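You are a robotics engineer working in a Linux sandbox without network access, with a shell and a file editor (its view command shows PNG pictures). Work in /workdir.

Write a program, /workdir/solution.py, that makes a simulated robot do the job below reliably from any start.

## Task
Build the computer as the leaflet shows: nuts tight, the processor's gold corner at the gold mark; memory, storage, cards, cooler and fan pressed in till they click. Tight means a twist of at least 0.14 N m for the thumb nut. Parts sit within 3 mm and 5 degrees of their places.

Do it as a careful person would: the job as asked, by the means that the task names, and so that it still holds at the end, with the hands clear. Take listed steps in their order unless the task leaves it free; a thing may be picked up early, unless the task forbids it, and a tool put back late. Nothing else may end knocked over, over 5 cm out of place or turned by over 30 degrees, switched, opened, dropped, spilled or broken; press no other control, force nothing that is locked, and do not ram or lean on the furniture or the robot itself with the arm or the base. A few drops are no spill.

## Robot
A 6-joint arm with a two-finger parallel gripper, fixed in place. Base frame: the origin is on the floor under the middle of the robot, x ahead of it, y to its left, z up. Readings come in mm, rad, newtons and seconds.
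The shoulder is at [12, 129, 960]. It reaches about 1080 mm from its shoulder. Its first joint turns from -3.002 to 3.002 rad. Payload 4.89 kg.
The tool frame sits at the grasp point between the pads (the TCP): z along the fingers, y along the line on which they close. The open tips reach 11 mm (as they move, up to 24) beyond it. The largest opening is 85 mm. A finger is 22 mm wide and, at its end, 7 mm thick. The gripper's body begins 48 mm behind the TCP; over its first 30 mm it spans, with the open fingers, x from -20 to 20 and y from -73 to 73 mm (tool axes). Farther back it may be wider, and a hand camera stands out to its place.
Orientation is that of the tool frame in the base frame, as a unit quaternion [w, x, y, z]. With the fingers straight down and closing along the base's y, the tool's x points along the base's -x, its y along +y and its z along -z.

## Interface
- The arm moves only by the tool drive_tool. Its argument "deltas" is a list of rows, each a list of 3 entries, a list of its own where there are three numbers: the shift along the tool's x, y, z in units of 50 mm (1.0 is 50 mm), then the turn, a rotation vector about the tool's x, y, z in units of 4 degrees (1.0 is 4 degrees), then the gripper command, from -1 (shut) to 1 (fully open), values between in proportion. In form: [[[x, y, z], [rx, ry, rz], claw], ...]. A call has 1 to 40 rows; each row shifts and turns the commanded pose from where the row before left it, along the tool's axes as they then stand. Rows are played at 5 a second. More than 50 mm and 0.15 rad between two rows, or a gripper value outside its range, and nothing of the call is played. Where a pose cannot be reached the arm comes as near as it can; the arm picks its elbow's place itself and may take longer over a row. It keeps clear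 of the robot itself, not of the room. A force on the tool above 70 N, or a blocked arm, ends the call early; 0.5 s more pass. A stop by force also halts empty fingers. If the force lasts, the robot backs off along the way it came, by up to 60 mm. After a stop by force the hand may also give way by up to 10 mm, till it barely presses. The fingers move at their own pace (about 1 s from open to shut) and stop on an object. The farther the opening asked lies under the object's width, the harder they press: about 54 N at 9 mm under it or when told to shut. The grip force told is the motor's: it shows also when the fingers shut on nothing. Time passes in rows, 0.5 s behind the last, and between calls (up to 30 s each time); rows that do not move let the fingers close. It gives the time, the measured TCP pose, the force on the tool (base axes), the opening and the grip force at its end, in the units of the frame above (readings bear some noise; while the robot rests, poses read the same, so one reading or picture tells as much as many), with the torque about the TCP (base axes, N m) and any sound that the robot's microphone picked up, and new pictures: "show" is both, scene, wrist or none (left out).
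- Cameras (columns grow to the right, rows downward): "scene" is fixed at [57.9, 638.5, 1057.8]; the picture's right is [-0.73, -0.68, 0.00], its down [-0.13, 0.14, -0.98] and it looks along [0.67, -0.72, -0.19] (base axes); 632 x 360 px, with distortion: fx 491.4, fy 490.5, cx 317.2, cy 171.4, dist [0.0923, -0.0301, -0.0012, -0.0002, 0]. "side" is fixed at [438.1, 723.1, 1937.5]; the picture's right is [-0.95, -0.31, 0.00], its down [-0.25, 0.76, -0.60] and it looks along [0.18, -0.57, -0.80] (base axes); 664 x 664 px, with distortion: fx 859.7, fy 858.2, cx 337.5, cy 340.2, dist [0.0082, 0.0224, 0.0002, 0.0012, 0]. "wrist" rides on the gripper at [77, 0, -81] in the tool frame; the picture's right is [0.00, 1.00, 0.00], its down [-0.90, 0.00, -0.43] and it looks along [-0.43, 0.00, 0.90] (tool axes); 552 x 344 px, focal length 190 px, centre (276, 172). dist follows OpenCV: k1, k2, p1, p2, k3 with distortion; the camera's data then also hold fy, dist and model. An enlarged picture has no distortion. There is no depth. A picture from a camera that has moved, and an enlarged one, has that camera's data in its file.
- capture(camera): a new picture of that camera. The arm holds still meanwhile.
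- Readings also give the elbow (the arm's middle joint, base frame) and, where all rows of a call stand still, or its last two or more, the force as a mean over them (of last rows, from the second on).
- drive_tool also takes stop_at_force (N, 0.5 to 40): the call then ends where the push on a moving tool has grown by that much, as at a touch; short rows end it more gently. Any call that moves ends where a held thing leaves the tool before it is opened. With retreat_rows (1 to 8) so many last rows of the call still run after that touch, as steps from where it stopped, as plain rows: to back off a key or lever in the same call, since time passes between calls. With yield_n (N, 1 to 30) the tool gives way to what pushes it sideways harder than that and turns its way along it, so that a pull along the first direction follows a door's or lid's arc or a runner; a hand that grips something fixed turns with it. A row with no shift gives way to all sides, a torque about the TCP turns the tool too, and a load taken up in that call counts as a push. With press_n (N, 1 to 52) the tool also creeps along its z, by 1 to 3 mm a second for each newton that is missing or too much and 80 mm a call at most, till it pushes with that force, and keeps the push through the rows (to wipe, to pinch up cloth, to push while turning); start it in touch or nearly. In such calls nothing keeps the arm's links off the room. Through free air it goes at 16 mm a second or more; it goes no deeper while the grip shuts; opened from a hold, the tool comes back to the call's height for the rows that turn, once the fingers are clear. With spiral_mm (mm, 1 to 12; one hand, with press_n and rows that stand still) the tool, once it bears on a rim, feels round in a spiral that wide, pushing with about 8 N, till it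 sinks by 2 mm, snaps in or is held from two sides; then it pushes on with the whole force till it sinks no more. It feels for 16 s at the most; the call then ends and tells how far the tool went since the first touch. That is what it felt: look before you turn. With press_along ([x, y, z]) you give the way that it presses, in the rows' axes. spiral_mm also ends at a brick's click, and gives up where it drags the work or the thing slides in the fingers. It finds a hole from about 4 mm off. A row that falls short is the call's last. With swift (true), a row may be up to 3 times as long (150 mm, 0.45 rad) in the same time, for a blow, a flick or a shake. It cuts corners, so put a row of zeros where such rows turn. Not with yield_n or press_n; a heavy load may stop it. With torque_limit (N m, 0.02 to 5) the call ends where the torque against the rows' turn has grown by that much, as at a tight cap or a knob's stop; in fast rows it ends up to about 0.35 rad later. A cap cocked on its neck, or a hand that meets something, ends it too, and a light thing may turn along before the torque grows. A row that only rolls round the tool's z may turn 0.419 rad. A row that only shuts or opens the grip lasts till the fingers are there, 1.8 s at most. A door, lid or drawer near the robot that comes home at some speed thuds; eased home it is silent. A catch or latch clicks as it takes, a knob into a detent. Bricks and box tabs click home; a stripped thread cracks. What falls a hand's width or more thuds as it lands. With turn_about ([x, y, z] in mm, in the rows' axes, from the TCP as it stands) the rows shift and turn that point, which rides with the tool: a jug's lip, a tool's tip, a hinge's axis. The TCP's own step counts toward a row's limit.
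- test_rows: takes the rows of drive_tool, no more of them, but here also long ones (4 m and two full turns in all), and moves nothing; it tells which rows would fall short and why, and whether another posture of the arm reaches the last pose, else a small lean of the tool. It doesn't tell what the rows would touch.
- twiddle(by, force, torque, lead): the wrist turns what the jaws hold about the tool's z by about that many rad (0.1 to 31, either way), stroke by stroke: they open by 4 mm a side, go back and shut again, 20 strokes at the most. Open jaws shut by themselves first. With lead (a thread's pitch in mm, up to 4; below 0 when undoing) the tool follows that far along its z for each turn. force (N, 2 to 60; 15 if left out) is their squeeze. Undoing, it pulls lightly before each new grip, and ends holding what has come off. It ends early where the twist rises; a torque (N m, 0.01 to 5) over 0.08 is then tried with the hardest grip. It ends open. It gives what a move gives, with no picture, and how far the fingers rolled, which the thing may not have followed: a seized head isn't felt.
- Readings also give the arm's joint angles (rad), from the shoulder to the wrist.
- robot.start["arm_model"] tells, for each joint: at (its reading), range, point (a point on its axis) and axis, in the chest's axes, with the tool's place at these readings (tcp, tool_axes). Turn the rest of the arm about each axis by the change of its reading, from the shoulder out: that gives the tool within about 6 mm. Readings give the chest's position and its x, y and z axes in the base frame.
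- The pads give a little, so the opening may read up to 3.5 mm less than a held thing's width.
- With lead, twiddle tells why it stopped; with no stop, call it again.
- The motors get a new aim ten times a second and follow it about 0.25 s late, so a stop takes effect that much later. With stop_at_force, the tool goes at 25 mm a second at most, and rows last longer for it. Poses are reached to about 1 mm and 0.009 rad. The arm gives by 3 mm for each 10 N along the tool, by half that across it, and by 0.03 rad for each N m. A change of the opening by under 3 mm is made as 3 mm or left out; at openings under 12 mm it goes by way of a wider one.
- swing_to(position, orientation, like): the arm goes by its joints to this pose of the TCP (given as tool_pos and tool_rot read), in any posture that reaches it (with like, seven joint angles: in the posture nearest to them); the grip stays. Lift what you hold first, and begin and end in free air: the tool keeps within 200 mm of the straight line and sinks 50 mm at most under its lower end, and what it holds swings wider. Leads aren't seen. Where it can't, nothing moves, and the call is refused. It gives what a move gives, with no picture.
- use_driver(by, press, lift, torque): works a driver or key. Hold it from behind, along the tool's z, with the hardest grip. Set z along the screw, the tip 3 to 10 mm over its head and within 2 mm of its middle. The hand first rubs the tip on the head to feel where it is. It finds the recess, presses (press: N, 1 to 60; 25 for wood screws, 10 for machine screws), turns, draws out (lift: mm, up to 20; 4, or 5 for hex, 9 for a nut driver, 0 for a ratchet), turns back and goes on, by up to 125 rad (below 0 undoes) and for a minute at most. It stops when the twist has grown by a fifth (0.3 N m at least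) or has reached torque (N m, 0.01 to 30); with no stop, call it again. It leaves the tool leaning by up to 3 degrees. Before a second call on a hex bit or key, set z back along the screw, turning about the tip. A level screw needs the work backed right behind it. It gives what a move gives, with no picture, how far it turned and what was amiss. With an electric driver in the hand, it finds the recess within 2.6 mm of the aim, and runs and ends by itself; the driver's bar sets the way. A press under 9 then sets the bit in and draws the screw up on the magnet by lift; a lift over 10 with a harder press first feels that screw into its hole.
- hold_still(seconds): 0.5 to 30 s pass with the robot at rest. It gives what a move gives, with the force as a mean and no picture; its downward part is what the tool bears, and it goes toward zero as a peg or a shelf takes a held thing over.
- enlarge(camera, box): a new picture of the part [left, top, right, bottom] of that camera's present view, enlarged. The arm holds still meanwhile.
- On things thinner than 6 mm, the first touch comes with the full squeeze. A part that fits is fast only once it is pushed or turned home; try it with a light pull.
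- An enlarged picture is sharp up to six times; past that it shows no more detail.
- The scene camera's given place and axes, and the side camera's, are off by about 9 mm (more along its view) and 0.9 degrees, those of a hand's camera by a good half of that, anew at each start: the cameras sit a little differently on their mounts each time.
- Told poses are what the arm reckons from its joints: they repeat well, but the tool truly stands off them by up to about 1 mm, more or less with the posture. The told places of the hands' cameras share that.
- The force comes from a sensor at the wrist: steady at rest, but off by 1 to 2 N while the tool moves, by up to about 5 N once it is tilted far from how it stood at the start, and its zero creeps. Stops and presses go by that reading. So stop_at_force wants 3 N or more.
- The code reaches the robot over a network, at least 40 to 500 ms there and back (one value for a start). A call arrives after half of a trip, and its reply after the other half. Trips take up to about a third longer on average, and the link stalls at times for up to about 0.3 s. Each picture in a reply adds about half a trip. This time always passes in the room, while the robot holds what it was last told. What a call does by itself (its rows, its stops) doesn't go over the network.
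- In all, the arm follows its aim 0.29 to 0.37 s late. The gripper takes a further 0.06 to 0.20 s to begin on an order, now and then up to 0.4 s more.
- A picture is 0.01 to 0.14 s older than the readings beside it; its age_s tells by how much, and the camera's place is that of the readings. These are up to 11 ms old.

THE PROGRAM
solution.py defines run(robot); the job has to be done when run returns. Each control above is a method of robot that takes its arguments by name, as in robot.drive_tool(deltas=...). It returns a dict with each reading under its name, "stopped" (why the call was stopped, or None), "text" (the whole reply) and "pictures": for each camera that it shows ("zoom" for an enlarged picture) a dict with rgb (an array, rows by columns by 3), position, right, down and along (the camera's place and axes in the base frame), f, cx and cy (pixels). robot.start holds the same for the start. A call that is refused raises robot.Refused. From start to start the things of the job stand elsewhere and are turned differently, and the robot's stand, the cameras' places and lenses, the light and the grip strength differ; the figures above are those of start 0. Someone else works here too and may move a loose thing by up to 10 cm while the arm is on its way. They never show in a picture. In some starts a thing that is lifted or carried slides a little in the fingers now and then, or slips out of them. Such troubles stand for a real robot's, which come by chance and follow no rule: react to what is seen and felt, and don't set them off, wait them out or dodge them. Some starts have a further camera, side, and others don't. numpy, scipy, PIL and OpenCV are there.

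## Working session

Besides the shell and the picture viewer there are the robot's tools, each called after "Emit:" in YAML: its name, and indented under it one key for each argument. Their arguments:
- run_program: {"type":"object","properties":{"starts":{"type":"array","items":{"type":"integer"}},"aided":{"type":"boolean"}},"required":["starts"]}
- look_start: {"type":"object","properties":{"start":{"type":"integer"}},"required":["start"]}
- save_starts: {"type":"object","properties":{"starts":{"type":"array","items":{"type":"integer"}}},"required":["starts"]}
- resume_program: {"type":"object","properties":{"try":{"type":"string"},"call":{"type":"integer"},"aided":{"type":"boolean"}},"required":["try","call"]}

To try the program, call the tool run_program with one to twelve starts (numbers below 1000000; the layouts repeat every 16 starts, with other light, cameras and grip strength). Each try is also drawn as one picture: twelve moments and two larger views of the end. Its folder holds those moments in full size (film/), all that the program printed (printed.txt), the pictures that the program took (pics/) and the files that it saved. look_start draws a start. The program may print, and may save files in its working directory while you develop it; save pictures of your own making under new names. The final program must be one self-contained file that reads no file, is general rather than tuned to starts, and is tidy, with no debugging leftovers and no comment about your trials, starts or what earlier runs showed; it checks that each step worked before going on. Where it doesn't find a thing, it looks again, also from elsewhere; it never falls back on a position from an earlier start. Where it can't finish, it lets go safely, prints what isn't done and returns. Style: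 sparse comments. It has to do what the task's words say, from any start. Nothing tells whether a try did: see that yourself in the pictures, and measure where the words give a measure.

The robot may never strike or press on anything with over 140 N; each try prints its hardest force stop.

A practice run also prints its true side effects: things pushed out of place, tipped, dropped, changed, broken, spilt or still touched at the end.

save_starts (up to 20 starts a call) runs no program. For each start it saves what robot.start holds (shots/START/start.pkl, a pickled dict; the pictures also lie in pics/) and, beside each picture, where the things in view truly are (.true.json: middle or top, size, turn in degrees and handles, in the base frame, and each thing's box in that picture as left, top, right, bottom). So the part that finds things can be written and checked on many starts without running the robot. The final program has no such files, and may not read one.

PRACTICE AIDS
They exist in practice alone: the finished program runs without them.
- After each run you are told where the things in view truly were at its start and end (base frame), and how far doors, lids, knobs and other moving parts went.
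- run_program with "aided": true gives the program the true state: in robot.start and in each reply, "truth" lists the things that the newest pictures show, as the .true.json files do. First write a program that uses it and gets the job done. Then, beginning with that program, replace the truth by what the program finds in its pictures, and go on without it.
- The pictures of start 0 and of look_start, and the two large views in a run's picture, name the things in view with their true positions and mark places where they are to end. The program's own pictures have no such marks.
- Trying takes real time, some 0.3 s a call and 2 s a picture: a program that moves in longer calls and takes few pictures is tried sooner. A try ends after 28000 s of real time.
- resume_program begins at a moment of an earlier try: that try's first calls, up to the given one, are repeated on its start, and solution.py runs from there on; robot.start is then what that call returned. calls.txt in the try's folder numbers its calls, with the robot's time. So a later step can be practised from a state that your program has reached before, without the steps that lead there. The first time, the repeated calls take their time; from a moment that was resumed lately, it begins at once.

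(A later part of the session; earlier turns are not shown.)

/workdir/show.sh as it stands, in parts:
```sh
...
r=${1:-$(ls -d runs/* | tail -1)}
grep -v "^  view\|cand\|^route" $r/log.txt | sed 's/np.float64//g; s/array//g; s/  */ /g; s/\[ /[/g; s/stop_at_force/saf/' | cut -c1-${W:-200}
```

Emit:
run_program:
  starts: [16,17,18,19,20,21,22,24,25,28,29,30]
  aided: true

```text
start 16: the program ran to its end; ended at 666 s after 331 calls; force stops 0; side effects: none; picture: runs/020_start16/film.png
truly, at the start (base frame, mm): mainboard middle [851.0, 225.0, 756.0], turned -84.0 degrees; spacer middle [683.0, 170.0, 747.0], turned 102.0 degrees; spacer middle [683.0, 39.0, 747.0], turned -178.0 degrees; spacer middle [617.0, -120.0, 747.0], turned -132.0 degrees; spacer middle [641.0, -188.0, 747.0], turned 131.0 degrees; processor middle [652.0, 125.0, 754.0], turned -90.0 degrees; power supply middle [701.0, -425.0, 781.0], turned 13.0 degrees; drive middle [875.0, -455.0, 778.0], turned 0.0 degrees; thumb nut middle [665.0, -42.0, 747.0], turned -45.0 degrees; thumb nut middle [674.0, -130.0, 747.0], turned 15.0 degrees; thumb nut middle [657.0, -231.0, 747.0], turned -87.0 degrees; thumb nut middle [612.0, -261.0, 747.0], turned -29.0 degrees; storage module middle [609.0, -459.0, 747.0], turned -92.0 degrees; memory stick middle [789.0, -415.0, 761.0], turned 0.0 degrees; memory stick middle [829.0, -415.0, 761.0], turned 0.0 degrees; cooler middle [653.0, 321.0, 782.0], turned -112.0 degrees
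truly, at the end (base frame, mm): mainboard middle [822.0, -55.0, 780.0], turned -90.0 degrees; spacer middle [917.0, 44.0, 757.0], turned 53.0 degrees; spacer middle [728.0, 44.0, 757.0], turned -176.0 degrees; spacer middle [916.0, -154.0, 757.0], turned -115.0 degrees; spacer middle [728.0, -154.0, 757.0], turned 130.0 degrees; processor middle [857.0, -35.0, 771.0], turned -90.0 degrees; power supply middle [823.0, -208.0, 791.0], turned 90.0 degrees; drive middle [823.0, -263.0, 785.0], turned 90.0 degrees; thumb nut middle [916.0, -154.0, 773.0], turned 95.0 degrees; thumb nut middle [674.0, -130.0, 747.0], turned 15.0 degrees; thumb nut middle [657.0, -231.0, 747.0], turned -87.0 degrees; thumb nut middle [612.0, -261.0, 747.0], turned -29.0 degrees; storage module middle [791.0, -30.0, 773.0], turned -90.0 degrees; memory stick middle [848.0, -105.0, 784.0], turned 90.0 degrees; memory stick middle [846.0, -131.0, 792.0], turned 90.0 degrees; cooler middle [857.0, -38.0, 827.0], turned -90.0 degrees

start 17: the program ran to its end; ended at 778 s after 358 calls; force stops 0; side effects: none; picture: runs/020_start17/film.png
truly, at the start (base frame, mm): mainboard middle [949.0, 264.0, 756.0], turned 112.0 degrees; spacer middle [625.0, 216.0, 747.0], turned 93.0 degrees; spacer middle [666.0, -30.0, 747.0], turned -171.0 degrees; spacer middle [624.0, -249.0, 747.0], turned -159.0 degrees; spacer middle [664.0, -70.0, 747.0], turned -49.0 degrees; processor middle [652.0, 125.0, 754.0], turned -90.0 degrees; power supply middle [684.0, -389.0, 781.0], turned -41.0 degrees; drive middle [875.0, -455.0, 778.0], turned 0.0 degrees; thumb nut middle [636.0, -133.0, 747.0], turned -15.0 degrees; thumb nut middle [624.0, -177.0, 747.0], turned -30.0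 degrees; thumb nut middle [670.0, -221.0, 747.0], turned 167.0 degrees; thumb nut middle [583.0, -278.0, 747.0], turned 150.0 degrees; storage module middle [711.0, -518.0, 747.0], turned -119.0 degrees; memory stick middle [789.0, -415.0, 761.0], turned 0.0 degrees; memory stick middle [829.0, -415.0, 761.0], turned 0.0 degrees; cooler middle [656.0, 338.0, 782.0], turned -162.0 degrees
truly, at the end (base frame, mm): mainboard middle [821.0, -54.0, 780.0], turned -90.0 degrees; spacer middle [916.0, 44.0, 757.0], turned 67.0 degrees; spacer middle [728.0, 44.0, 757.0], turned -148.0 degrees; spacer middle [915.0, -154.0, 757.0], turned -140.0 degrees; spacer middle [727.0, -154.0, 757.0], turned -52.0 degrees; processor middle [856.0, -34.0, 771.0], turned -90.0 degrees; power supply middle [821.0, -208.0, 791.0], turned 90.0 degrees; drive middle [821.0, -263.0, 785.0], turned 90.0 degrees; thumb nut middle [636.0, -133.0, 747.0], turned -15.0 degrees; thumb nut middle [624.0, -177.0, 747.0], turned -30.0 degrees; thumb nut middle [670.0, -221.0, 747.0], turned 167.0 degrees; thumb nut middle [915.0, -154.0, 773.0], turned -49.0 degrees; storage module middle [790.0, -29.0, 773.0], turned -90.0 degrees; memory stick middle [847.0, -105.0, 784.0], turned 90.0 degrees; memory stick middle [847.0, -130.0, 784.0], turned 90.0 degrees; cooler middle [856.0, -38.0, 828.0], turned -89.0 degrees

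start 18: the program ran to its end; ended at 947 s after 412 calls; force stops 0; side effects: none; picture: runs/020_start18/film.png
truly, at the start (base frame, mm): mainboard middle [887.0, 130.0, 756.0], turned -91.0 degrees; spacer middle [728.0, -35.0, 747.0], turned 127.0 degrees; spacer middle [654.0, -155.0, 747.0], turned 111.0 degrees; spacer middle [780.0, -430.0, 747.0], turned -91.0 degrees; spacer middle [725.0, -87.0, 747.0], turned -125.0 degrees; processor middle [702.0, 25.0, 754.0], turned -90.0 degrees; power supply middle [767.0, -541.0, 781.0], turned 22.0 degrees; drive middle [925.0, -555.0, 778.0], turned 0.0 degrees; thumb nut middle [730.0, -367.0, 747.0], turned -3.0 degrees; thumb nut middle [709.0, -171.0, 747.0], turned 168.0 degrees; thumb nut middle [704.0, -295.0, 747.0], turned 114.0 degrees; thumb nut middle [730.0, -430.0, 747.0], turned -87.0 degrees; storage module middle [670.0, -594.0, 747.0], turned -51.0 degrees; memory stick middle [839.0, -515.0, 761.0], turned 0.0 degrees; memory stick middle [879.0, -515.0, 761.0], turned 0.0 degrees; cooler middle [687.0, 196.0, 782.0], turned 99.0 degrees
truly, at the end (base frame, mm): mainboard middle [868.0, -155.0, 780.0], turned -91.0 degrees; spacer middle [774.0, -55.0, 757.0], turned 124.0 degrees; spacer middle [962.0, -254.0, 757.0], turned 125.0 degrees; spacer middle [774.0, -253.0, 757.0], turned -42.0 degrees; spacer middle [963.0, -56.0, 757.0], turned -111.0 degrees; processor middle [903.0, -135.0, 771.0], turned -90.0 degrees; power supply middle [867.0, -308.0, 791.0], turned 89.0 degrees; drive middle [925.0, -555.0, 778.0], turned 0.0 degrees; thumb nut middle [730.0, -367.0, 747.0], turned -3.0 degrees; thumb nut middle [709.0, -171.0, 747.0], turned 168.0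 degrees; thumb nut middle [962.0, -254.0, 773.0], turned 175.0 degrees; thumb nut middle [730.0, -430.0, 747.0], turned -87.0 degrees; storage module middle [837.0, -129.0, 773.0], turned -91.0 degrees; memory stick middle [894.0, -205.0, 784.0], turned 90.0 degrees; memory stick middle [892.0, -230.0, 792.0], turned 90.0 degrees; cooler middle [903.0, -139.0, 827.0], turned -91.0 degrees

start 19: the program ran to its end; ended at 601 s after 307 calls; force stops 0; side effects: none; picture: runs/020_start19/film.png
truly, at the start (base frame, mm): mainboard middle [943.0, 159.0, 756.0], turned -95.0 degrees; spacer middle [579.0, -179.0, 747.0], turned 114.0 degrees; spacer middle [623.0, -489.0, 747.0], turned -14.0 degrees; spacer middle [593.0, -226.0, 747.0], turned 129.0 degrees; spacer middle [530.0, -132.0, 747.0], turned -128.0 degrees; processor middle [602.0, 25.0, 754.0], turned -90.0 degrees; power supply middle [637.0, -608.0, 781.0], turned 74.0 degrees; drive middle [825.0, -555.0, 778.0], turned 0.0 degrees; thumb nut middle [550.0, -253.0, 747.0], turned -147.0 degrees; thumb nut middle [632.0, -190.0, 747.0], turned -101.0 degrees; thumb nut middle [562.0, -402.0, 747.0], turned 81.0 degrees; thumb nut middle [574.0, -316.0, 747.0], turned 39.0 degrees; storage module middle [654.0, -446.0, 747.0], turned 1.0 degrees; memory stick middle [739.0, -515.0, 761.0], turned 0.0 degrees; memory stick middle [779.0, -515.0, 761.0], turned 0.0 degrees; cooler middle [687.0, 180.0, 782.0], turned -8.0 degrees
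truly, at the end (base frame, mm): mainboard middle [771.0, -154.0, 780.0], turned -90.0 degrees; spacer middle [866.0, -56.0, 757.0], turned 145.0 degrees; spacer middle [678.0, -253.0, 757.0], turned 1.0 degrees; spacer middle [678.0, -56.0, 757.0], turned 152.0 degrees; spacer middle [865.0, -253.0, 757.0], turned -123.0 degrees; processor middle [806.0, -134.0, 771.0], turned -89.0 degrees; power supply middle [772.0, -308.0, 791.0], turned 90.0 degrees; drive middle [772.0, -363.0, 785.0], turned 90.0 degrees; thumb nut middle [550.0, -253.0, 747.0], turned -147.0 degrees; thumb nut middle [866.0, -254.0, 773.0], turned 40.0 degrees; thumb nut middle [562.0, -402.0, 747.0], turned 81.0 degrees; thumb nut middle [574.0, -316.0, 747.0], turned 39.0 degrees; storage module middle [740.0, -129.0, 773.0], turned -89.0 degrees; memory stick middle [797.0, -205.0, 784.0], turned 90.0 degrees; memory stick middle [797.0, -230.0, 784.0], turned 90.0 degrees; cooler middle [806.0, -138.0, 827.0], turned -90.0 degrees

start 20: the program ran to its end; ended at 947 s after 463 calls; force stops 2, the hardest at 70 N; side effects: none; picture: runs/020_start20/film.png
truly, at the start (base frame, mm): mainboard middle [917.0, 259.0, 756.0], turned -93.0 degrees; spacer middle [668.0, 33.0, 747.0], turned -122.0 degrees; spacer middle [1018.0, 26.0, 747.0], turned -126.0 degrees; spacer middle [752.0, -268.0, 747.0], turned 91.0 degrees; spacer middle [707.0, 117.0, 747.0], turned 154.0 degrees; processor middle [702.0, 175.0, 754.0], turned -90.0 degrees; power supply middle [779.0, -369.0, 781.0], turned 3.0 degrees; drive middle [925.0, -405.0, 778.0], turned 0.0 degrees; thumb nut middle [678.0, -20.0, 747.0], turned 154.0 degrees; thumb nut middle [725.0, -100.0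, 747.0], turned -153.0 degrees; thumb nut middle [708.0, -219.0, 747.0], turned 134.0 degrees; thumb nut middle [640.0, -188.0, 747.0], turned 179.0 degrees; storage module middle [697.0, -374.0, 747.0], turned -74.0 degrees; memory stick middle [839.0, -365.0, 761.0], turned 0.0 degrees; memory stick middle [879.0, -365.0, 761.0], turned 0.0 degrees; cooler middle [702.0, 377.0, 782.0], turned -57.0 degrees
truly, at the end (base frame, mm): mainboard middle [872.0, -5.0, 780.0], turned -90.0 degrees; spacer middle [965.0, 95.0, 757.0], turned -119.0 degrees; spacer middle [965.0, -104.0, 757.0], turned -120.0 degrees; spacer middle [778.0, -104.0, 757.0], turned 145.0 degrees; spacer middle [778.0, 94.0, 757.0], turned 148.0 degrees; processor middle [908.0, 16.0, 771.0], turned -90.0 degrees; power supply middle [872.0, -158.0, 791.0], turned 90.0 degrees; drive middle [872.0, -213.0, 785.0], turned 90.0 degrees; thumb nut middle [678.0, -20.0, 747.0], turned 154.0 degrees; thumb nut middle [966.0, -104.0, 773.0], turned 3.0 degrees; thumb nut middle [708.0, -219.0, 747.0], turned 134.0 degrees; thumb nut middle [640.0, -188.0, 747.0], turned 179.0 degrees; storage module middle [841.0, 21.0, 773.0], turned -90.0 degrees; memory stick middle [839.0, -365.0, 761.0], turned 0.0 degrees; memory stick middle [898.0, -80.0, 789.0], turned 90.0 degrees; cooler middle [907.0, 13.0, 827.0], turned -90.0 degrees

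start 21: the program ran to its end; ended at 669 s after 345 calls; force stops 0; side effects: pc fan on the floor; picture: runs/020_start21/film.png
truly, at the start (base frame, mm): mainboard middle [795.0, 224.0, 756.0], turned -178.0 degrees; spacer middle [868.0, -128.0, 747.0], turned 163.0 degrees; spacer middle [527.0, -166.0, 747.0], turned -37.0 degrees; spacer middle [535.0, -66.0, 747.0], turned 18.0 degrees; spacer middle [575.0, -276.0, 747.0], turned 103.0 degrees; processor middle [552.0, 75.0, 754.0], turned -90.0 degrees; power supply middle [635.0, -432.0, 781.0], turned 0.0 degrees; drive middle [775.0, -505.0, 778.0], turned 0.0 degrees; thumb nut middle [550.0, -110.0, 747.0], turned -146.0 degrees; thumb nut middle [538.0, -208.0, 747.0], turned -114.0 degrees; thumb nut middle [546.0, -357.0, 747.0], turned 174.0 degrees; thumb nut middle [525.0, -433.0, 747.0], turned -131.0 degrees; storage module middle [557.0, -556.0, 747.0], turned 155.0 degrees; memory stick middle [689.0, -465.0, 761.0], turned 0.0 degrees; memory stick middle [729.0, -465.0, 761.0], turned 0.0 degrees; cooler middle [513.0, 170.0, 782.0], turned 96.0 degrees
truly, at the end (base frame, mm): mainboard middle [722.0, -104.0, 780.0], turned -90.0 degrees; spacer middle [815.0, -204.0, 757.0], turned 158.0 degrees; spacer middle [627.0, -6.0, 757.0], turned -11.0 degrees; spacer middle [816.0, -6.0, 757.0], turned 35.0 degrees; spacer middle [628.0, -203.0, 757.0], turned 104.0 degrees; processor middle [757.0, -85.0, 771.0], turned -90.0 degrees; power supply middle [721.0, -258.0, 791.0], turned 90.0 degrees; drive middle [722.0, -313.0, 785.0], turned 90.0 degrees; thumb nut middle [550.0, -110.0, 747.0], turned -146.0 degrees; thumb nut middle [816.0, -204.0, 773.0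], turned 39.0 degrees; thumb nut middle [546.0, -357.0, 747.0], turned 174.0 degrees; thumb nut middle [525.0, -433.0, 747.0], turned -131.0 degrees; storage module middle [691.0, -79.0, 773.0], turned 90.0 degrees; memory stick middle [689.0, -465.0, 761.0], turned 0.0 degrees; memory stick middle [748.0, -179.0, 784.0], turned 90.0 degrees; cooler middle [757.0, -88.0, 827.0], turned -90.0 degrees

start 22: the program ran to its end; ended at 810 s after 385 calls; force stops 0; side effects: none; picture: runs/020_start22/film.png
truly, at the start (base frame, mm): mainboard middle [937.0, 210.0, 756.0], turned -90.0 degrees; spacer middle [799.0, 191.0, 747.0], turned -5.0 degrees; spacer middle [698.0, 190.0, 747.0], turned 21.0 degrees; spacer middle [752.0, 65.0, 747.0], turned -132.0 degrees; spacer middle [785.0, -2.0, 747.0], turned 1.0 degrees; processor middle [752.0, 125.0, 754.0], turned -90.0 degrees; power supply middle [815.0, -406.0, 781.0], turned 11.0 degrees; drive middle [975.0, -455.0, 778.0], turned 0.0 degrees; thumb nut middle [743.0, -74.0, 747.0], turned 138.0 degrees; thumb nut middle [738.0, -138.0, 747.0], turned 52.0 degrees; thumb nut middle [779.0, -200.0, 747.0], turned -175.0 degrees; thumb nut middle [739.0, -217.0, 747.0], turned 162.0 degrees; storage module middle [723.0, -532.0, 747.0], turned 13.0 degrees; memory stick middle [889.0, -415.0, 761.0], turned 0.0 degrees; memory stick middle [929.0, -415.0, 761.0], turned 0.0 degrees; cooler middle [745.0, 275.0, 782.0], turned -177.0 degrees
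truly, at the end (base frame, mm): mainboard middle [922.0, -53.0, 780.0], turned -90.0 degrees; spacer middle [1016.0, -153.0, 757.0], turned -92.0 degrees; spacer middle [1016.0, 45.0, 757.0], turned -68.0 degrees; spacer middle [828.0, 46.0, 757.0], turned -139.0 degrees; spacer middle [827.0, -153.0, 757.0], turned 41.0 degrees; processor middle [958.0, -34.0, 771.0], turned -90.0 degrees; power supply middle [921.0, -207.0, 791.0], turned 90.0 degrees; drive middle [975.0, -444.0, 778.0], turned 0.0 degrees; thumb nut middle [743.0, -74.0, 747.0], turned 138.0 degrees; thumb nut middle [738.0, -138.0, 747.0], turned 52.0 degrees; thumb nut middle [1015.0, -153.0, 778.0], turned 90.0 degrees; thumb nut middle [739.0, -217.0, 747.0], turned 162.0 degrees; storage module middle [891.0, -28.0, 774.0], turned 90.0 degrees; memory stick middle [948.0, -103.0, 784.0], turned 90.0 degrees; memory stick middle [948.0, -129.0, 784.0], turned 90.0 degrees; cooler middle [958.0, -37.0, 828.0], turned -90.0 degrees

start 24: the program ran to its end; ended at 851 s after 401 calls; force stops 0; side effects: none; picture: runs/020_start24/film.png
truly, at the start (base frame, mm): mainboard middle [824.0, 144.0, 756.0], turned 176.0 degrees; spacer middle [563.0, -167.0, 747.0], turned -69.0 degrees; spacer middle [542.0, -131.0, 747.0], turned 96.0 degrees; spacer middle [624.0, 138.0, 747.0], turned 40.0 degrees; spacer middle [553.0, -357.0, 747.0], turned -95.0 degrees; processor middle [552.0, 25.0, 754.0], turned -90.0 degrees; power supply middle [624.0, -494.0, 781.0], turned -169.0 degrees; drive middle [775.0, -555.0, 778.0], turned 0.0 degrees; thumb nut middle [530.0, -207.0, 747.0], turned 0.0 degrees; thumb nut middle [523.0, -264.0, 747.0], turned 166.0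 degrees; thumb nut middle [490.0, -323.0, 747.0], turned -108.0 degrees; thumb nut middle [527.0, -466.0, 747.0], turned 1.0 degrees; storage module middle [561.0, -633.0, 747.0], turned 149.0 degrees; memory stick middle [689.0, -515.0, 761.0], turned 0.0 degrees; memory stick middle [729.0, -515.0, 761.0], turned 0.0 degrees; cooler middle [545.0, 254.0, 782.0], turned 122.0 degrees
truly, at the end (base frame, mm): mainboard middle [722.0, -155.0, 780.0], turned -90.0 degrees; spacer middle [816.0, -254.0, 757.0], turned -50.0 degrees; spacer middle [816.0, -56.0, 757.0], turned 112.0 degrees; spacer middle [628.0, -56.0, 757.0], turned 31.0 degrees; spacer middle [628.0, -254.0, 757.0], turned -76.0 degrees; processor middle [747.0, -135.0, 774.0], turned -107.0 degrees; power supply middle [722.0, -308.0, 791.0], turned -90.0 degrees; drive middle [722.0, -363.0, 785.0], turned 90.0 degrees; thumb nut middle [816.0, -254.0, 773.0], turned 140.0 degrees; thumb nut middle [523.0, -264.0, 747.0], turned 166.0 degrees; thumb nut middle [490.0, -323.0, 747.0], turned -108.0 degrees; thumb nut middle [527.0, -466.0, 747.0], turned 1.0 degrees; storage module middle [691.0, -129.0, 774.0], turned 90.0 degrees; memory stick middle [748.0, -205.0, 784.0], turned 89.0 degrees; memory stick middle [748.0, -230.0, 784.0], turned 90.0 degrees; cooler middle [758.0, -138.0, 829.0], turned -90.0 degrees

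start 25: the program ran to its end; ended at 828 s after 401 calls; force stops 1, the hardest at 78 N; side effects: none; picture: runs/020_start25/film.png
truly, at the start (base frame, mm): mainboard middle [859.0, 116.0, 756.0], turned 11.0 degrees; spacer middle [581.0, -52.0, 747.0], turned 68.0 degrees; spacer middle [623.0, -345.0, 747.0], turned 46.0 degrees; spacer middle [683.0, 109.0, 747.0], turned -27.0 degrees; spacer middle [639.0, -401.0, 747.0], turned -62.0 degrees; processor middle [652.0, 25.0, 754.0], turned -90.0 degrees; power supply middle [707.0, -530.0, 781.0], turned 0.0 degrees; drive middle [875.0, -555.0, 778.0], turned 0.0 degrees; thumb nut middle [629.0, -143.0, 747.0], turned -173.0 degrees; thumb nut middle [594.0, -249.0, 747.0], turned -174.0 degrees; thumb nut middle [639.0, -270.0, 747.0], turned -128.0 degrees; thumb nut middle [679.0, -327.0, 747.0], turned 152.0 degrees; storage module middle [630.0, -566.0, 747.0], turned -79.0 degrees; memory stick middle [789.0, -515.0, 761.0], turned 0.0 degrees; memory stick middle [829.0, -515.0, 761.0], turned 0.0 degrees; cooler middle [662.0, 199.0, 793.0], turned -84.0 degrees
truly, at the end (base frame, mm): mainboard middle [822.0, -155.0, 780.0], turned -90.0 degrees; spacer middle [728.0, -254.0, 757.0], turned 53.0 degrees; spacer middle [916.0, -56.0, 757.0], turned 81.0 degrees; spacer middle [916.0, -254.0, 757.0], turned -73.0 degrees; spacer middle [727.0, -56.0, 757.0], turned -23.0 degrees; processor middle [857.0, -135.0, 771.0], turned -90.0 degrees; power supply middle [823.0, -308.0, 791.0], turned 90.0 degrees; drive middle [822.0, -363.0, 785.0], turned 90.0 degrees; thumb nut middle [629.0, -143.0, 747.0], turned -173.0 degrees; thumb nut middle [916.0, -254.0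, 773.0], turned -10.0 degrees; thumb nut middle [639.0, -270.0, 747.0], turned -128.0 degrees; thumb nut middle [679.0, -327.0, 747.0], turned 152.0 degrees; storage module middle [791.0, -130.0, 773.0], turned -89.0 degrees; memory stick middle [797.0, -520.0, 753.0], turned 180.0 degrees; memory stick middle [846.0, -230.0, 792.0], turned 90.0 degrees; cooler middle [857.0, -139.0, 827.0], turned -90.0 degrees

start 28: the program ran to its end; ended at 756 s after 368 calls; force stops 0; side effects: none; picture: runs/020_start28/film.png
truly, at the start (base frame, mm): mainboard middle [738.0, -246.0, 756.0], turned 50.0 degrees; spacer middle [461.0, -165.0, 747.0], turned -10.0 degrees; spacer middle [370.0, -332.0, 747.0], turned 128.0 degrees; spacer middle [299.0, -600.0, 747.0], turned 167.0 degrees; spacer middle [268.0, -383.0, 747.0], turned 68.0 degrees; processor middle [514.0, -196.0, 754.0], turned -135.0 degrees; power supply middle [115.0, -607.0, 781.0], turned -42.0 degrees; drive middle [262.0, -764.0, 778.0], turned -45.0 degrees; thumb nut middle [299.0, -416.0, 747.0], turned 16.0 degrees; thumb nut middle [237.0, -502.0, 747.0], turned 113.0 degrees; thumb nut middle [229.0, -452.0, 747.0], turned -138.0 degrees; thumb nut middle [219.0, -548.0, 747.0], turned 9.0 degrees; storage module middle [208.0, -821.0, 747.0], turned 139.0 degrees; memory stick middle [229.0, -674.0, 761.0], turned -45.0 degrees; memory stick middle [257.0, -702.0, 761.0], turned -45.0 degrees; cooler middle [662.0, -44.0, 782.0], turned 155.0 degrees
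truly, at the end (base frame, mm): mainboard middle [507.0, -443.0, 780.0], turned -135.0 degrees; spacer middle [504.0, -580.0, 757.0], turned -29.0 degrees; spacer middle [510.0, -307.0, 757.0], turned 128.0 degrees; spacer middle [643.0, -440.0, 757.0], turned -157.0 degrees; spacer middle [370.0, -446.0, 757.0], turned 87.0 degrees; processor middle [546.0, -454.0, 771.0], turned -135.0 degrees; power supply middle [399.0, -552.0, 791.0], turned 45.0 degrees; drive middle [360.0, -590.0, 785.0], turned 45.0 degrees; thumb nut middle [299.0, -416.0, 747.0], turned 16.0 degrees; thumb nut middle [644.0, -440.0, 773.0], turned -67.0 degrees; thumb nut middle [229.0, -452.0, 747.0], turned -138.0 degrees; thumb nut middle [219.0, -548.0, 747.0], turned 9.0 degrees; storage module middle [208.0, -821.0, 747.0], turned 139.0 degrees; memory stick middle [491.0, -497.0, 784.0], turned 46.0 degrees; memory stick middle [241.0, -705.0, 754.0], turned -63.0 degrees; cooler middle [544.0, -456.0, 827.0], turned -134.0 degrees

start 29: the program ran to its end; ended at 1112 s after 467 calls; force stops 0; side effects: none; picture: runs/020_start29/film.png
truly, at the start (base frame, mm): mainboard middle [924.0, 149.0, 756.0], turned -95.0 degrees; spacer middle [837.0, 338.0, 747.0], turned -152.0 degrees; spacer middle [661.0, 23.0, 747.0], turned 68.0 degrees; spacer middle [653.0, -390.0, 747.0], turned 37.0 degrees; spacer middle [721.0, 14.0, 747.0], turned -35.0 degrees; processor middle [702.0, 75.0, 754.0], turned -90.0 degrees; power supply middle [756.0, -489.0, 781.0], turned 3.0 degrees; drive middle [925.0, -505.0, 778.0], turned 0.0 degrees; thumb nut middle [706.0, -169.0, 747.0], turned 115.0 degrees; thumb nut middle [728.0, -364.0, 747.0], turned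 85.0 degrees; thumb nut middle [705.0, -236.0, 747.0], turned -136.0 degrees; thumb nut middle [646.0, -305.0, 747.0], turned -98.0 degrees; storage module middle [685.0, -499.0, 747.0], turned -73.0 degrees; memory stick middle [839.0, -465.0, 761.0], turned 0.0 degrees; memory stick middle [879.0, -465.0, 761.0], turned 0.0 degrees; cooler middle [685.0, 314.0, 782.0], turned 171.0 degrees
truly, at the end (base frame, mm): mainboard middle [867.0, -105.0, 780.0], turned -91.0 degrees; spacer middle [963.0, -8.0, 757.0], turned -169.0 degrees; spacer middle [775.0, -6.0, 757.0], turned 67.0 degrees; spacer middle [961.0, -205.0, 757.0], turned 58.0 degrees; spacer middle [766.0, -185.0, 757.0], turned -45.0 degrees; processor middle [902.0, -86.0, 771.0], turned -91.0 degrees; power supply middle [863.0, -259.0, 799.0], turned 89.0 degrees; drive middle [865.0, -314.0, 785.0], turned 89.0 degrees; thumb nut middle [706.0, -169.0, 747.0], turned 115.0 degrees; thumb nut middle [728.0, -364.0, 747.0], turned 85.0 degrees; thumb nut middle [960.0, -206.0, 773.0], turned -75.0 degrees; thumb nut middle [646.0, -305.0, 747.0], turned -98.0 degrees; storage module middle [836.0, -79.0, 773.0], turned -91.0 degrees; memory stick middle [854.0, -443.0, 750.0], turned 0.0 degrees; memory stick middle [892.0, -180.0, 784.0], turned 89.0 degrees; cooler middle [902.0, -89.0, 827.0], turned -90.0 degrees

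start 30: the program ran to its end; ended at 819 s after 401 calls; force stops 1, the hardest at 80 N; side effects: none; picture: runs/020_start30/film.png
truly, at the start (base frame, mm): mainboard middle [938.0, 255.0, 756.0], turned -16.0 degrees; spacer middle [636.0, 58.0, 747.0], turned 129.0 degrees; spacer middle [634.0, 15.0, 747.0], turned -14.0 degrees; spacer middle [628.0, -88.0, 747.0], turned -77.0 degrees; spacer middle [784.0, 90.0, 747.0], turned -87.0 degrees; processor middle [652.0, 125.0, 754.0], turned -90.0 degrees; power supply middle [705.0, -428.0, 781.0], turned 3.0 degrees; drive middle [875.0, -455.0, 778.0], turned 0.0 degrees; thumb nut middle [652.0, -53.0, 747.0], turned -175.0 degrees; thumb nut middle [635.0, -217.0, 747.0], turned -27.0 degrees; thumb nut middle [680.0, -247.0, 747.0], turned 71.0 degrees; thumb nut middle [636.0, -285.0, 747.0], turned -81.0 degrees; storage module middle [620.0, -397.0, 747.0], turned -161.0 degrees; memory stick middle [789.0, -415.0, 761.0], turned 0.0 degrees; memory stick middle [829.0, -415.0, 761.0], turned 0.0 degrees; cooler middle [722.0, 346.0, 793.0], turned -93.0 degrees
truly, at the end (base frame, mm): mainboard middle [823.0, -55.0, 780.0], turned -90.0 degrees; spacer middle [728.0, 43.0, 757.0], turned 127.0 degrees; spacer middle [728.0, -153.0, 757.0], turned -27.0 degrees; spacer middle [916.0, 44.0, 757.0], turned -95.0 degrees; spacer middle [916.0, -154.0, 757.0], turned -37.0 degrees; processor middle [858.0, -35.0, 771.0], turned -90.0 degrees; power supply middle [844.0, -225.0, 803.0], turned 91.0 degrees; drive middle [823.0, -264.0, 785.0], turned 90.0 degrees; thumb nut middle [652.0, -53.0, 747.0], turned -175.0 degrees; thumb nut middle [635.0, -217.0, 747.0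], turned -27.0 degrees; thumb nut middle [680.0, -247.0, 747.0], turned 71.0 degrees; thumb nut middle [917.0, -154.0, 773.0], turned 88.0 degrees; storage module middle [792.0, -30.0, 773.0], turned 90.0 degrees; memory stick middle [849.0, -105.0, 784.0], turned 90.0 degrees; memory stick middle [849.0, -130.0, 784.0], turned 90.0 degrees; cooler middle [858.0, -38.0, 827.0], turned -90.0 degrees
```

```bash
cd /workdir; for s in 16 17 18 19 20 21 22 24 25 28 29 30; do echo "=== $s"; grep -h "^RESULT\|^FAILED\|^LOST\|^NUT\|^touch_down" runs/020_start$s/log.txt | sed 's/RESULT //; s/clicks/c/; s/height /h/; s/spacer/sp/; s/memory stick/mem/; s/ module//; s/ card//; s/power supply/psu/; s/\(\.[0-9][0-9]\)[0-9]*/\1/g' | tr '\n' ';'; echo; done
```

```text
=== 16
sp 1 c 0 h-0.1;sp 2 c 0 h-0.7;sp 3 c 0 h-0.2;sp 4 c 0 h-0.5;mainboard c 0 h1.5;nut 3 c 0 h5.3;NUT turned 39.44 0.31;storage c 1 h-0.5;touch_down True -1.33;processor c 0 h0.1;mem 1 c 1 h0.5;mem 2 c 0 h1.8;mem 2 c 0 h-2.8;cooler c 1 h1.2;FAILED fan Failed('the arm was stopped on its way');network c 1 h-0.0;graphics c 1 h0.6;drive c 0 h0.3;psu c 0 h0.8;
=== 17
sp 1 c 0 h0.1;sp 2 c 0 h-1.3;sp 3 c 0 h-0.3;sp 4 c 0 h0.8;mainboard c 0 h1.4;nut 3 c 0 h5.0;NUT turned 39.32 0.29;storage c 1 h0.3;touch_down True -0.89;processor c 0 h-0.6;mem 1 c 1 h0.6;mem 2 c 1 h0.6;cooler c 1 h1.1;fan c 0 h-7.4;network c 0 h7.9;network c 1 h1.4;graphics c 1 h0.1;drive c 0 h-0.2;psu c 0 h0.4;
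=== 18
sp 1 c 0 h-0.1;sp 2 c 0 h-0.9;sp 3 c 0 h-0.9;sp 4 c 0 h-0.0;mainboard c 0 h1.3;nut 3 c 0 h5.7;NUT turned 45.12 0.27;storage c 1 h-0.7;touch_down True -1.39;processor c 0 h2.1;processor c 0 h-0.6;mem 1 c 1 h-1.5;mem 2 c 0 h5.8;mem 2 c 0 h4.4;mem 2 c 0 h1.2;cooler c 1 h1.4;fan c 1 h-0.4;network c 1 h5.4;graphics c 0 h0.0;FAILED drive TypeError("'NoneType' object is not subscriptable");psu c 0 h1.4;
=== 19
sp 1 c 0 h-0.2;sp 2 c 0 h-0.3;sp 3 c 0 h-0.9;sp 4 c 0 h-0.3;mainboard c 0 h1.2;nut 3 c 0 h6.0;NUT turned 39.32 0.29;storage c 1 h0.1;touch_down True -2.27;processor c 0 h0.3;mem 1 c 1 h0.3;mem 2 c 1 h0.0;cooler c 1 h1.2;FAILED fan ValueError('matmul: Input operand 1 does not have enough dimensions (has 0, gufunc core with signature (n?,k),(k,m?)->(n?,m?) requires 1)');network c 1 h-0.5;graphics c 1 h0.1;drive c 0 h0.2;psu c 0 h-0.2;
=== 20
sp 1 c 0 h0.2;sp 2 c 0 h-1.3;sp 3 c 0 h-0.7;sp 4 c 0 h0.0;mainboard c 0 h1.3;nut 3 c 0 h5.1;NUT turned 37.92 0.26;storage c 1 h-0.7;touch_down True -1.25;processor c 0 h-0.7;FAILED mem 1 Failed('it could not be gripped');mem 2 c 0 h2.7;mem 2 c 0 h1.9;mem 2 c 0 h1.1;cooler c 1 h1.3;fan c 0 h38.7;fan c 1 h-2.8;network c 0 h2.4;network c 0 h2.7;network c 0 h-25.3;FAILED graphics Failed('it could not be gripped');drive c 0 h-0.7;psu c 0 h2.0;
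=== 21
sp 1 c 0 h-0.1;sp 2 c 0 h-1.0;sp 3 c 0 h-0.4;sp 4 c 0 h0.5;mainboard c 0 h1.3;nut 3 c 0 h6.8;NUT turned 39.56 0.29;storage c 1 h-1.2;touch_down True -1.08;LOST processor;touch_down True -2.84;processor c 0 h-0.1;FAILED mem 1 Failed('found no way to grip the memory stick 1');mem 2 c 1 h0.5;cooler c 1 h1.1;LOST fan;FAILED fan Failed('it was not found');network c 1 h0.4;graphics c 1 h-0.7;drive c 0 h-0.7;psu c 0 h2.8;
=== 22
sp 1 c 0 h0.2;sp 2 c 0 h-1.6;sp 3 c 0 h2.3;LOST sp 4;sp 4 c 0 h-0.3;mainboard c 0 h1.6;nut 3 c 0 h6.0;NUT turned 1.12 0.26;storage c 0 h0.2;touch_down True -0.76;processor c 0 h-0.4;mem 1 c 0 h8.2;mem 1 c 1 h5.1;mem 2 c 1 h-2.7;cooler c 1 h0.0;fan c 0 h15.7;fan c 0 h42.1;fan c 0 h29.8;FAILED fan Failed('it would not go in');network c 0 h-0.7;FAILED graphics Failed('found no way to grip the graphics card');FAILED drive TypeError("'NoneType' object is not subscriptable");psu c 0 h0.5;
=== 24
sp 1 c 0 h0.3;sp 2 c 0 h-0.6;sp 3 c 0 h1.8;sp 4 c 0 h-0.2;mainboard c 0 h1.9;nut 3 c 0 h5.9;NUT turned 39.44 0.33;storage c 0 h1.4;touch_down True -2.21;LOST processor;FAILED processor Failed('found no way to grip the processor');mem 1 c 0 h6.7;mem 1 c 0 h2.6;mem 1 c 1 h-3.1;mem 2 c 1 h0.5;cooler c 0 h3.0;cooler c 0 h2.7;cooler c 0 h2.8;FAILED cooler Failed('it would not go in');fan c 0 h-10.6;network c 1 h0.5;graphics c 1 h0.8;drive c 0 h-0.1;psu c 0 h0.8;
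=== 25
sp 1 c 0 h-0.7;sp 2 c 0 h-1.2;sp 3 c 0 h-0.6;sp 4 c 0 h-0.2;mainboard c 0 h1.1;nut 3 c 0 h6.9;NUT turned 39.32 0.21;storage c 1 h-0.8;touch_down True -2.19;processor c 0 h-1.1;LOST mem 1;FAILED mem 1 Failed('it was not found');mem 2 c 0 h6.2;mem 2 c 0 h4.1;mem 2 c 0 h5.6;FAILED mem 2 Failed('it would not go in');cooler c 1 h1.2;fan c 1 h0.9;network c 1 h2.1;FAILED graphics Failed('it could not be gripped');drive c 0 h0.4;psu c 0 h1.1;
=== 28
sp 1 c 0 h0.5;sp 2 c 0 h-1.2;sp 3 c 0 h-1.0;sp 4 c 0 h-0.1;LOST mainboard;mainboard c 0 h1.4;nut 4 c 0 h5.2;NUT turned 39.44 0.22;FAILED storage Failed('found no way to grip the storage module');touch_down True -2.09;processor c 0 h-0.3;mem 1 c 1 h0.4;LOST mem 2;FAILED mem 2 Failed('it was not found');cooler c 1 h0.8;FAILED fan Failed('the arm was stopped on its way');network c 1 h0.2;graphics c 1 h-1.3;drive c 0 h3.2;drive c 0 h13.6;drive c 0 h-1.7;psu c 0 h1.6;
=== 29
sp 1 c 0 h0.3;LOST sp 2;FAILED sp 2 Failed('it was not found');sp 3 c 0 h0.2;sp 4 c 0 h0.5;mainboard c 0 h1.3;nut 3 c 0 h6.7;NUT turned 40.92 0.31;storage c 1 h0.5;touch_down True -1.74;processor c 0 h1.8;processor c 0 h-1.4;LOST mem 1;FAILED mem 1 Failed('it was not found');mem 2 c 0 h3.9;mem 2 c 1 h-2.2;cooler c 1 h1.4;FAILED fan ValueError('matmul: Input operand 1 does not have enough dimensions (has 0, gufunc core with signature (n?,k),(k,m?)->(n?,m?) requires 1)');network c 1 h6.0;graphics c 0 h2.1;graphics c 0 h-0.8;drive c 0 h12.3;drive c 0 h19.6;drive c 0 h6.6;FAILED drive Failed('it would not go in');psu c 0 h11.0;psu c 0 h3.6;psu c 0 h10.6;FAILED psu Failed('it would not go in');
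=== 30
sp 1 c 0 h-0.0;sp 2 c 0 h-1.2;sp 3 c 0 h-1.4;sp 4 c 0 h-0.1;mainboard c 0 h1.2;nut 3 c 0 h5.1;NUT turned 39.32 0.23;storage c 1 h-0.3;touch_down True -2.64;processor c 0 h0.3;mem 1 c 1 h0.4;mem 2 c 1 h0.4;cooler c 1 h1.5;LOST fan;fan c 0 h62.0;fan c 0 h14.4;fan c 0 h52.2;FAILED fan Failed('it would not go in');LOST network;network c 0 h6.9;network c 1 h-0.3;graphics c 1 h0.7;drive c 0 h0.1;FAILED psu Failed('the arm was stopped on its way');
```

```bash
cd /workdir; grep -A1 "^held" runs/020_start16/log.txt | grep -v "^--" | sed 's/  */ /g; s/\[ /[/g' | cut -c1-170 | head -70; python3 - <<'E'
import pickle,glob
f=sorted(glob.glob('runs/020_start16/t*.pkl'))[60]
t=pickle.load(open(f,'rb')); print(f,type(t)); print(t if not isinstance(t,dict) else {k:(v if k!='things' else v[:3]) for k,v in t.items()})
E
```

```text
held spacer 1 [-0.5 1.3 -0. -2. -1.1 -0.1] [-2.2 1.3 2. -1.7 12.1 -0.1] sup 0.99 0.98 gain 0.00 78 
base tray [-0.1 0.4 -0.3 -0.1 -0.5 -0.6] sup 1.00 70
held spacer 1 [-0.4 1.5 0. -3.8 -3.7 -0.3] [-1.5 1.4 1.5 -2.8 -14.5 -0.4] sup 0.99 1.00 gain 0.00 156 
base tray [0. 0.1 -0.3 -0. -0.4 -0.4] sup 0.98 59
held spacer 2 [-0.2 1.1 0. -1.1 -0.5 -0.2] [-2.2 1. 2.5 -3.8 15.8 -0.3] sup 0.99 1.00 gain 0.00 83 
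base tray [-0.3 0.1 0.1 0.3 -0. -0.4] sup 0.91 118
held spacer 2 [-0.2 1.1 0.2 -1.8 -1.9 -0.3] [-1.6 1.1 1.9 -1.5 7.2 -0.3] sup 0.98 0.99 gain 0.00 162 
base tray [-0.4 0. 0.2 0.1 -0. 0.5] sup 0.83 87
held spacer 3 [-0.4 1.5 -0.1 -1.9 -0.7 -0.3] [-2.2 1.3 1.9 -3.5 11.4 -0.4] sup 1.00 0.99 gain 0.00 77 
base tray [-0.4 -0.2 0.2 -0.4 0.1 0.9] sup 0.96 125
held spacer 3 [-0.3 1.5 0. -1.3 -1.4 -0.4] [-1.3 1.5 1.3 1.6 -5.3 -0.3] sup 0.97 0.98 gain 0.00 154 
base tray [-0.5 -0.3 0.2 -0.3 0.1 0.8] sup 0.95 95
held spacer 4 [-0.3 1. -0. -2.3 -0.3 -0. ] [-0.3 1.1 0.3 -4.2 -33.5 -0.2] sup 0.99 1.00 gain 0.00 81 
base tray [0.1 0.3 -0.3 -0.1 -0.4 0.3] sup 0.95 68
held spacer 4 [-0. 1.2 0.1 -5.9 -1.8 0. ] [-0.8 1.3 1.1 -3.6 -7.3 -0.3] sup 0.98 0.99 gain 0.00 160 
base tray [-0.1 -0. -0.1 -0. -0.1 0.1] sup 0.77 49
held mainboard [0. 1.2 0.1 -1. 3.9 0.6] [0. 1.2 0.1 -0.9 4. 0.6] sup 0.92 0.92 gain 0.00 1764 
base tray [0.1 -0. 0.1 0.1 -0.2 -0.3] sup 0.90 10
held mainboard [0. 1.1 0.1 -1. 4.2 0.4] [0. 1.1 0.1 -0.9 4.2 0.4] sup 0.92 0.92 gain 0.00 3534 
base tray [0.1 0. 0. 0. -0. 0.4] sup 0.87 53
held nut 3 [-0.5 -0.7 -0.3 0.8 2.6 0.5] [0.1 -0.7 -1. 1.6 19.8 0.5] sup 0.98 0.96 gain 0.00 112 
base tray [0.4 0.2 0.8 0.2 -0.5 -1.7] sup 0.92 132
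held nut 3 [-0.5 -0.7 -0.3 1.1 4.6 1. ] [0. -0.7 -0.9 2.4 20. 1.1] sup 0.98 0.97 gain 0.00 224 
base tray [0.5 0.3 0.7 0.2 -0.6 -3.2] sup 0.92 104
held storage module [0. 0.2 -0.2 1.5 -0.4 -2.2] [-0.3 0.2 -0.4 -1. 9.5 -2.1] sup 0.97 0.97 gain 0.00 436 
base mainboard [0.5 -0.1 -0.1 -0.6 2.5 -0.4] sup 0.93 1135
held storage module [0.1 0.4 0.2 -1.1 -3.2 -1.7] [-0. 0.4 0.6 -1. -20.1 -1.4] sup 0.91 0.89 gain 0.00 892 
base mainboard [0.2 0.2 0. -0.2 3.1 0.4] sup 0.94 998
held processor [-0.2 0.6 -0.1 1.2 0.9 1. ] [0.2 0.7 -0.9 0.2 12.7 -0. ] sup 0.93 0.94 gain 0.00 304 
base mainboard [0.2 -0.1 -0. -1.2 0.8 -1.4] sup 0.99 555
held processor [-0.1 0.7 -0.1 3.8 3.1 3.4] [-0. 0.7 -0.3 3.1 5.4 2.9] sup 0.94 0.94 gain 0.00 608 
base mainboard [0.1 0. 0.2 -1.3 0.3 -0.7] sup 0.99 370
held memory stick 1 [-0.9 1. -0.4 2.2 -2.7 -5.5] [-1.1 1. -0.6 0.5 -0.9 -5.9] sup 0.64 0.64 gain 0.00 260 
base mainboard [-0.5 0.3 0.2 -2.2 0.4 -3.9] sup 0.91 1686
held memory stick 1 [-0.9 1. -0.2 5.5 -2.4 -5.9] [-1.1 1. -0.2 6.1 -4.2 -6.4] sup 0.63 0.64 gain 0.00 678 
base mainboard [-0.4 -0.1 -0.2 -2.3 0.4 -4.9] sup 0.87 1554
held memory stick 2 [-0.3 -0.1 -0.1 3.7 2.2 -14.3] [5.7 -0.1 -7.4 3.3 125.1 -12.9] sup 0.76 0.83 gain 0.19 198 
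base mainboard [-0.5 0.2 -0.3 -2.1 -1. -4.7] sup 0.93 1061
held memory stick 2 [-0.7 -0.1 -0.3 6.5 4.5 -14.1] [4. 0.1 -16.9 -10.2 307. -12.7] sup 0.65 0.81 gain 0.06 524 
base mainboard [-0.5 -0. 0. -2.5 -0.5 -4.1] sup 0.92 837
held memory stick 2 [-0.1 -0.8 -0.1 6.1 -0.7 3.8] [6.5 0.1 -12.2 11.6 -208.8 10.3] sup 0.50 0.69 gain 0.35 219 SLID
base mainboard [-0.7 0.5 -0. -2.1 -0.9 -4.2] sup 0.94 1040
held memory stick 2 [-0.2 1.2 -0. 22.3 0.3 -4.7] [-3.8 1.6 4.1 4.5 -39.9 -2.7] sup 0.60 0.69 gain 0.36 529 SLID
base mainboard [-0.4 0.5 -0.1 -1.2 -0.3 -3.9] sup 0.89 800
held cooler [-0. 1.2 0.1 6.7 6.6 -3.2] [-0.2 1.2 0.7 8.4 10.2 -3.4] sup 0.80 0.83 gain 0.00 326 
base mainboard [-0.4 0.7 -0.7 -0.2 -0.9 -4.3] sup 0.85 712
held cooler [0.2 1.1 -0. 6.8 8.6 -3.2] [0.2 1.1 -0. 6.8 10.1 -3.5] sup 0.81 0.80 gain 0.00 651 
base mainboard [-0.1 0.4 -0.3 -0.4 -1.2 -4.2] sup 0.92 785
held network card [0.1 0.7 -0.1 12.4 -1.3 -12.7] [4.4 0.1 -9.1 6.4 -50.4 4.2] sup 0.77 0.91 gain 0.11 408 
base mainboard [-0.4 1.4 -0.1 -0.6 0.7 -2.1] sup 0.88 688
held network card [1. 0.6 -0.7 11.4 13.4 -5.8] [3.3 0.4 -6.2 6.6 -40.5 -2.7] sup 0.87 0.86 gain 0.04 805 
base mainboard [-0.3 1.4 0.1 -1.4 1.2 -1. ] sup 0.93 663
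held graphics card [-0.2 0.4 -0.6 1.9 4.5 -1.8] [-0. 0.4 -0.9 2.3 4.4 -1.4] sup 0.81 0.81 gain 0.00 287 
base mainboard [0.1 1. -0. -0.3 2.4 -1.8] sup 0.89 621
held graphics card [-0.9 0.3 -0.1 -0.6 1.1 4.9] [-0.9 0.3 -0.1 -0.1 1.3 4.9] sup 0.80 0.79 gain 0.00 567 
base mainboard [0.1 1.3 -0.1 0.2 1.8 -1.6] sup 0.84 529
held drive [-0.3 0.2 -0.3 14.6 6.8 -5.4] [3.7 0.3 0.3 9.9 117.7 -12.2] sup 0.76 0.63 gain 0.20 321 
base tray [0. 0.7 0.1 -0.1 0.2 0.6] sup 0.92 434
held drive [-0.8 0.6 0.2 -5. 2. 2.8] [-1.9 0.6 1.4 -3.8 -7.3 3.3] sup 0.90 0.89 gain -0.38 689 
base tray [0. 0.1 0.4 -0.6 0.8 0.9] sup 0.90 417
held power supply [-0.9 1.3 0.3 3.5 1.7 -1.4] [-0.6 1.3 1. 2.9 20.4 -2.6] sup 0.88 0.88 gain 0.00 168 
base tray [-0.1 0.7 -0.2 0.3 0. 0.5] sup 0.96 273
held power supply [-0.9 1.3 0.5 3.7 3.4 -1.7] [-0.6 1.3 0.9 2.8 22.9 -3.4] sup 0.88 0.86 gain -0.02 336 
base tray [0. 0.5 0. 0. -0.1 -1. ] sup 0.86 165
runs/020_start16/t188.pkl <class 'list'>
[{'name': 'mainboard', 'centre': [822.0, -55.0, 780.0], 'size': [220.0, 210.0, 32.0], 'yaw': -90.0, 'tilt': 0, 'foot_top_z': [764.0, 796.0]}, {'name': 'spacer', 'centre': [917.0, 44.0, 757.0], 'size': [13.0, 13.0, 14.0], 'yaw': 53.0, 'tilt': 0, 'foot_top_z': [750.0, 764.0]}, {'name': 'spacer', 'centre': [727.0, 44.0, 757.0], 'size': [13.0, 13.0, 14.0], 'yaw': -175.0, 'tilt': 0, 'foot_top_z': [750.0, 764.0]}, {'name': 'spacer', 'centre': [915.0, -154.0, 757.0], 'size': [13.0, 13.0, 14.0], 'yaw': -115.0, 'tilt': 0, 'foot_top_z': [750.0, 764.0]}, {'name': 'spacer', 'centre': [727.0, -154.0, 757.0], 'size': [13.0, 13.0, 14.0], 'yaw': 130.0, 'tilt': 0, 'foot_top_z': [750.0, 764.0]}, {'name': 'processor', 'centre': [857.0, -35.0, 771.0], 'size': [38.0, 45.0, 4.0], 'yaw': -90.0, 'tilt': 0, 'foot_top_z': [769.0, 773.0]}, {'name': 'power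 supply', 'centre': [701.0, -425.0, 781.0], 'size': [40.0, 150.0, 82.0], 'yaw': 13.0, 'tilt': 0, 'foot_top_z': [740.0, 821.0]}, {'name': 'drive', 'centre': [875.0, -455.0, 778.0], 'size': [7.0, 100.0, 70.0], 'yaw': 0.0, 'tilt': 0, 'foot_top_z': [743.0, 813.0]}, {'name': 'thumb nut', 'centre': [916.0, -154.0, 773.0], 'size': [21.0, 21.0, 15.0], 'yaw': 95.0, 'tilt': 0, 'foot_top_z': [766.0, 781.0]}, {'name': 'thumb nut', 'centre': [674.0, -130.0, 747.0], 'size': [21.0, 21.0, 15.0], 'yaw': 15.0, 'tilt': 0, 'foot_top_z': [740.0, 755.0]}, {'name': 'thumb nut', 'centre': [657.0, -231.0, 747.0], 'size': [21.0, 21.0, 15.0], 'yaw': -87.0, 'tilt': 0, 'foot_top_z': [740.0, 755.0]}, {'name': 'thumb nut', 'centre': [612.0, -261.0, 747.0], 'size': [21.0, 21.0, 15.0], 'yaw': -29.0, 'tilt': 0, 'foot_top_z': [740.0, 755.0]}, {'name': 'storage module', 'centre': [791.0, -30.0, 773.0], 'size': [80.0, 22.0, 14.0], 'yaw': -90.0, 'tilt': 0, 'foot_top_z': [766.0, 780.0]}, {'name': 'memory stick', 'centre': [789.0, -415.0, 761.0], 'size': [6.0, 133.0, 36.0], 'yaw': 0.0, 'tilt': 2, 'foot_top_z': [743.0, 779.0]}, {'name': 'memory stick', 'centre': [829.0, -415.0, 761.0], 'size': [6.0, 133.0, 36.0], 'yaw': 0.0, 'tilt': 2, 'foot_top_z': [743.0, 779.0]}, {'name': 'cooler', 'centre': [653.0, 321.0, 782.0], 'size': [91.0, 86.0, 106.0], 'yaw': -112.0, 'tilt': 90, 'foot_top_z': [737.0, 827.0]}]
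```

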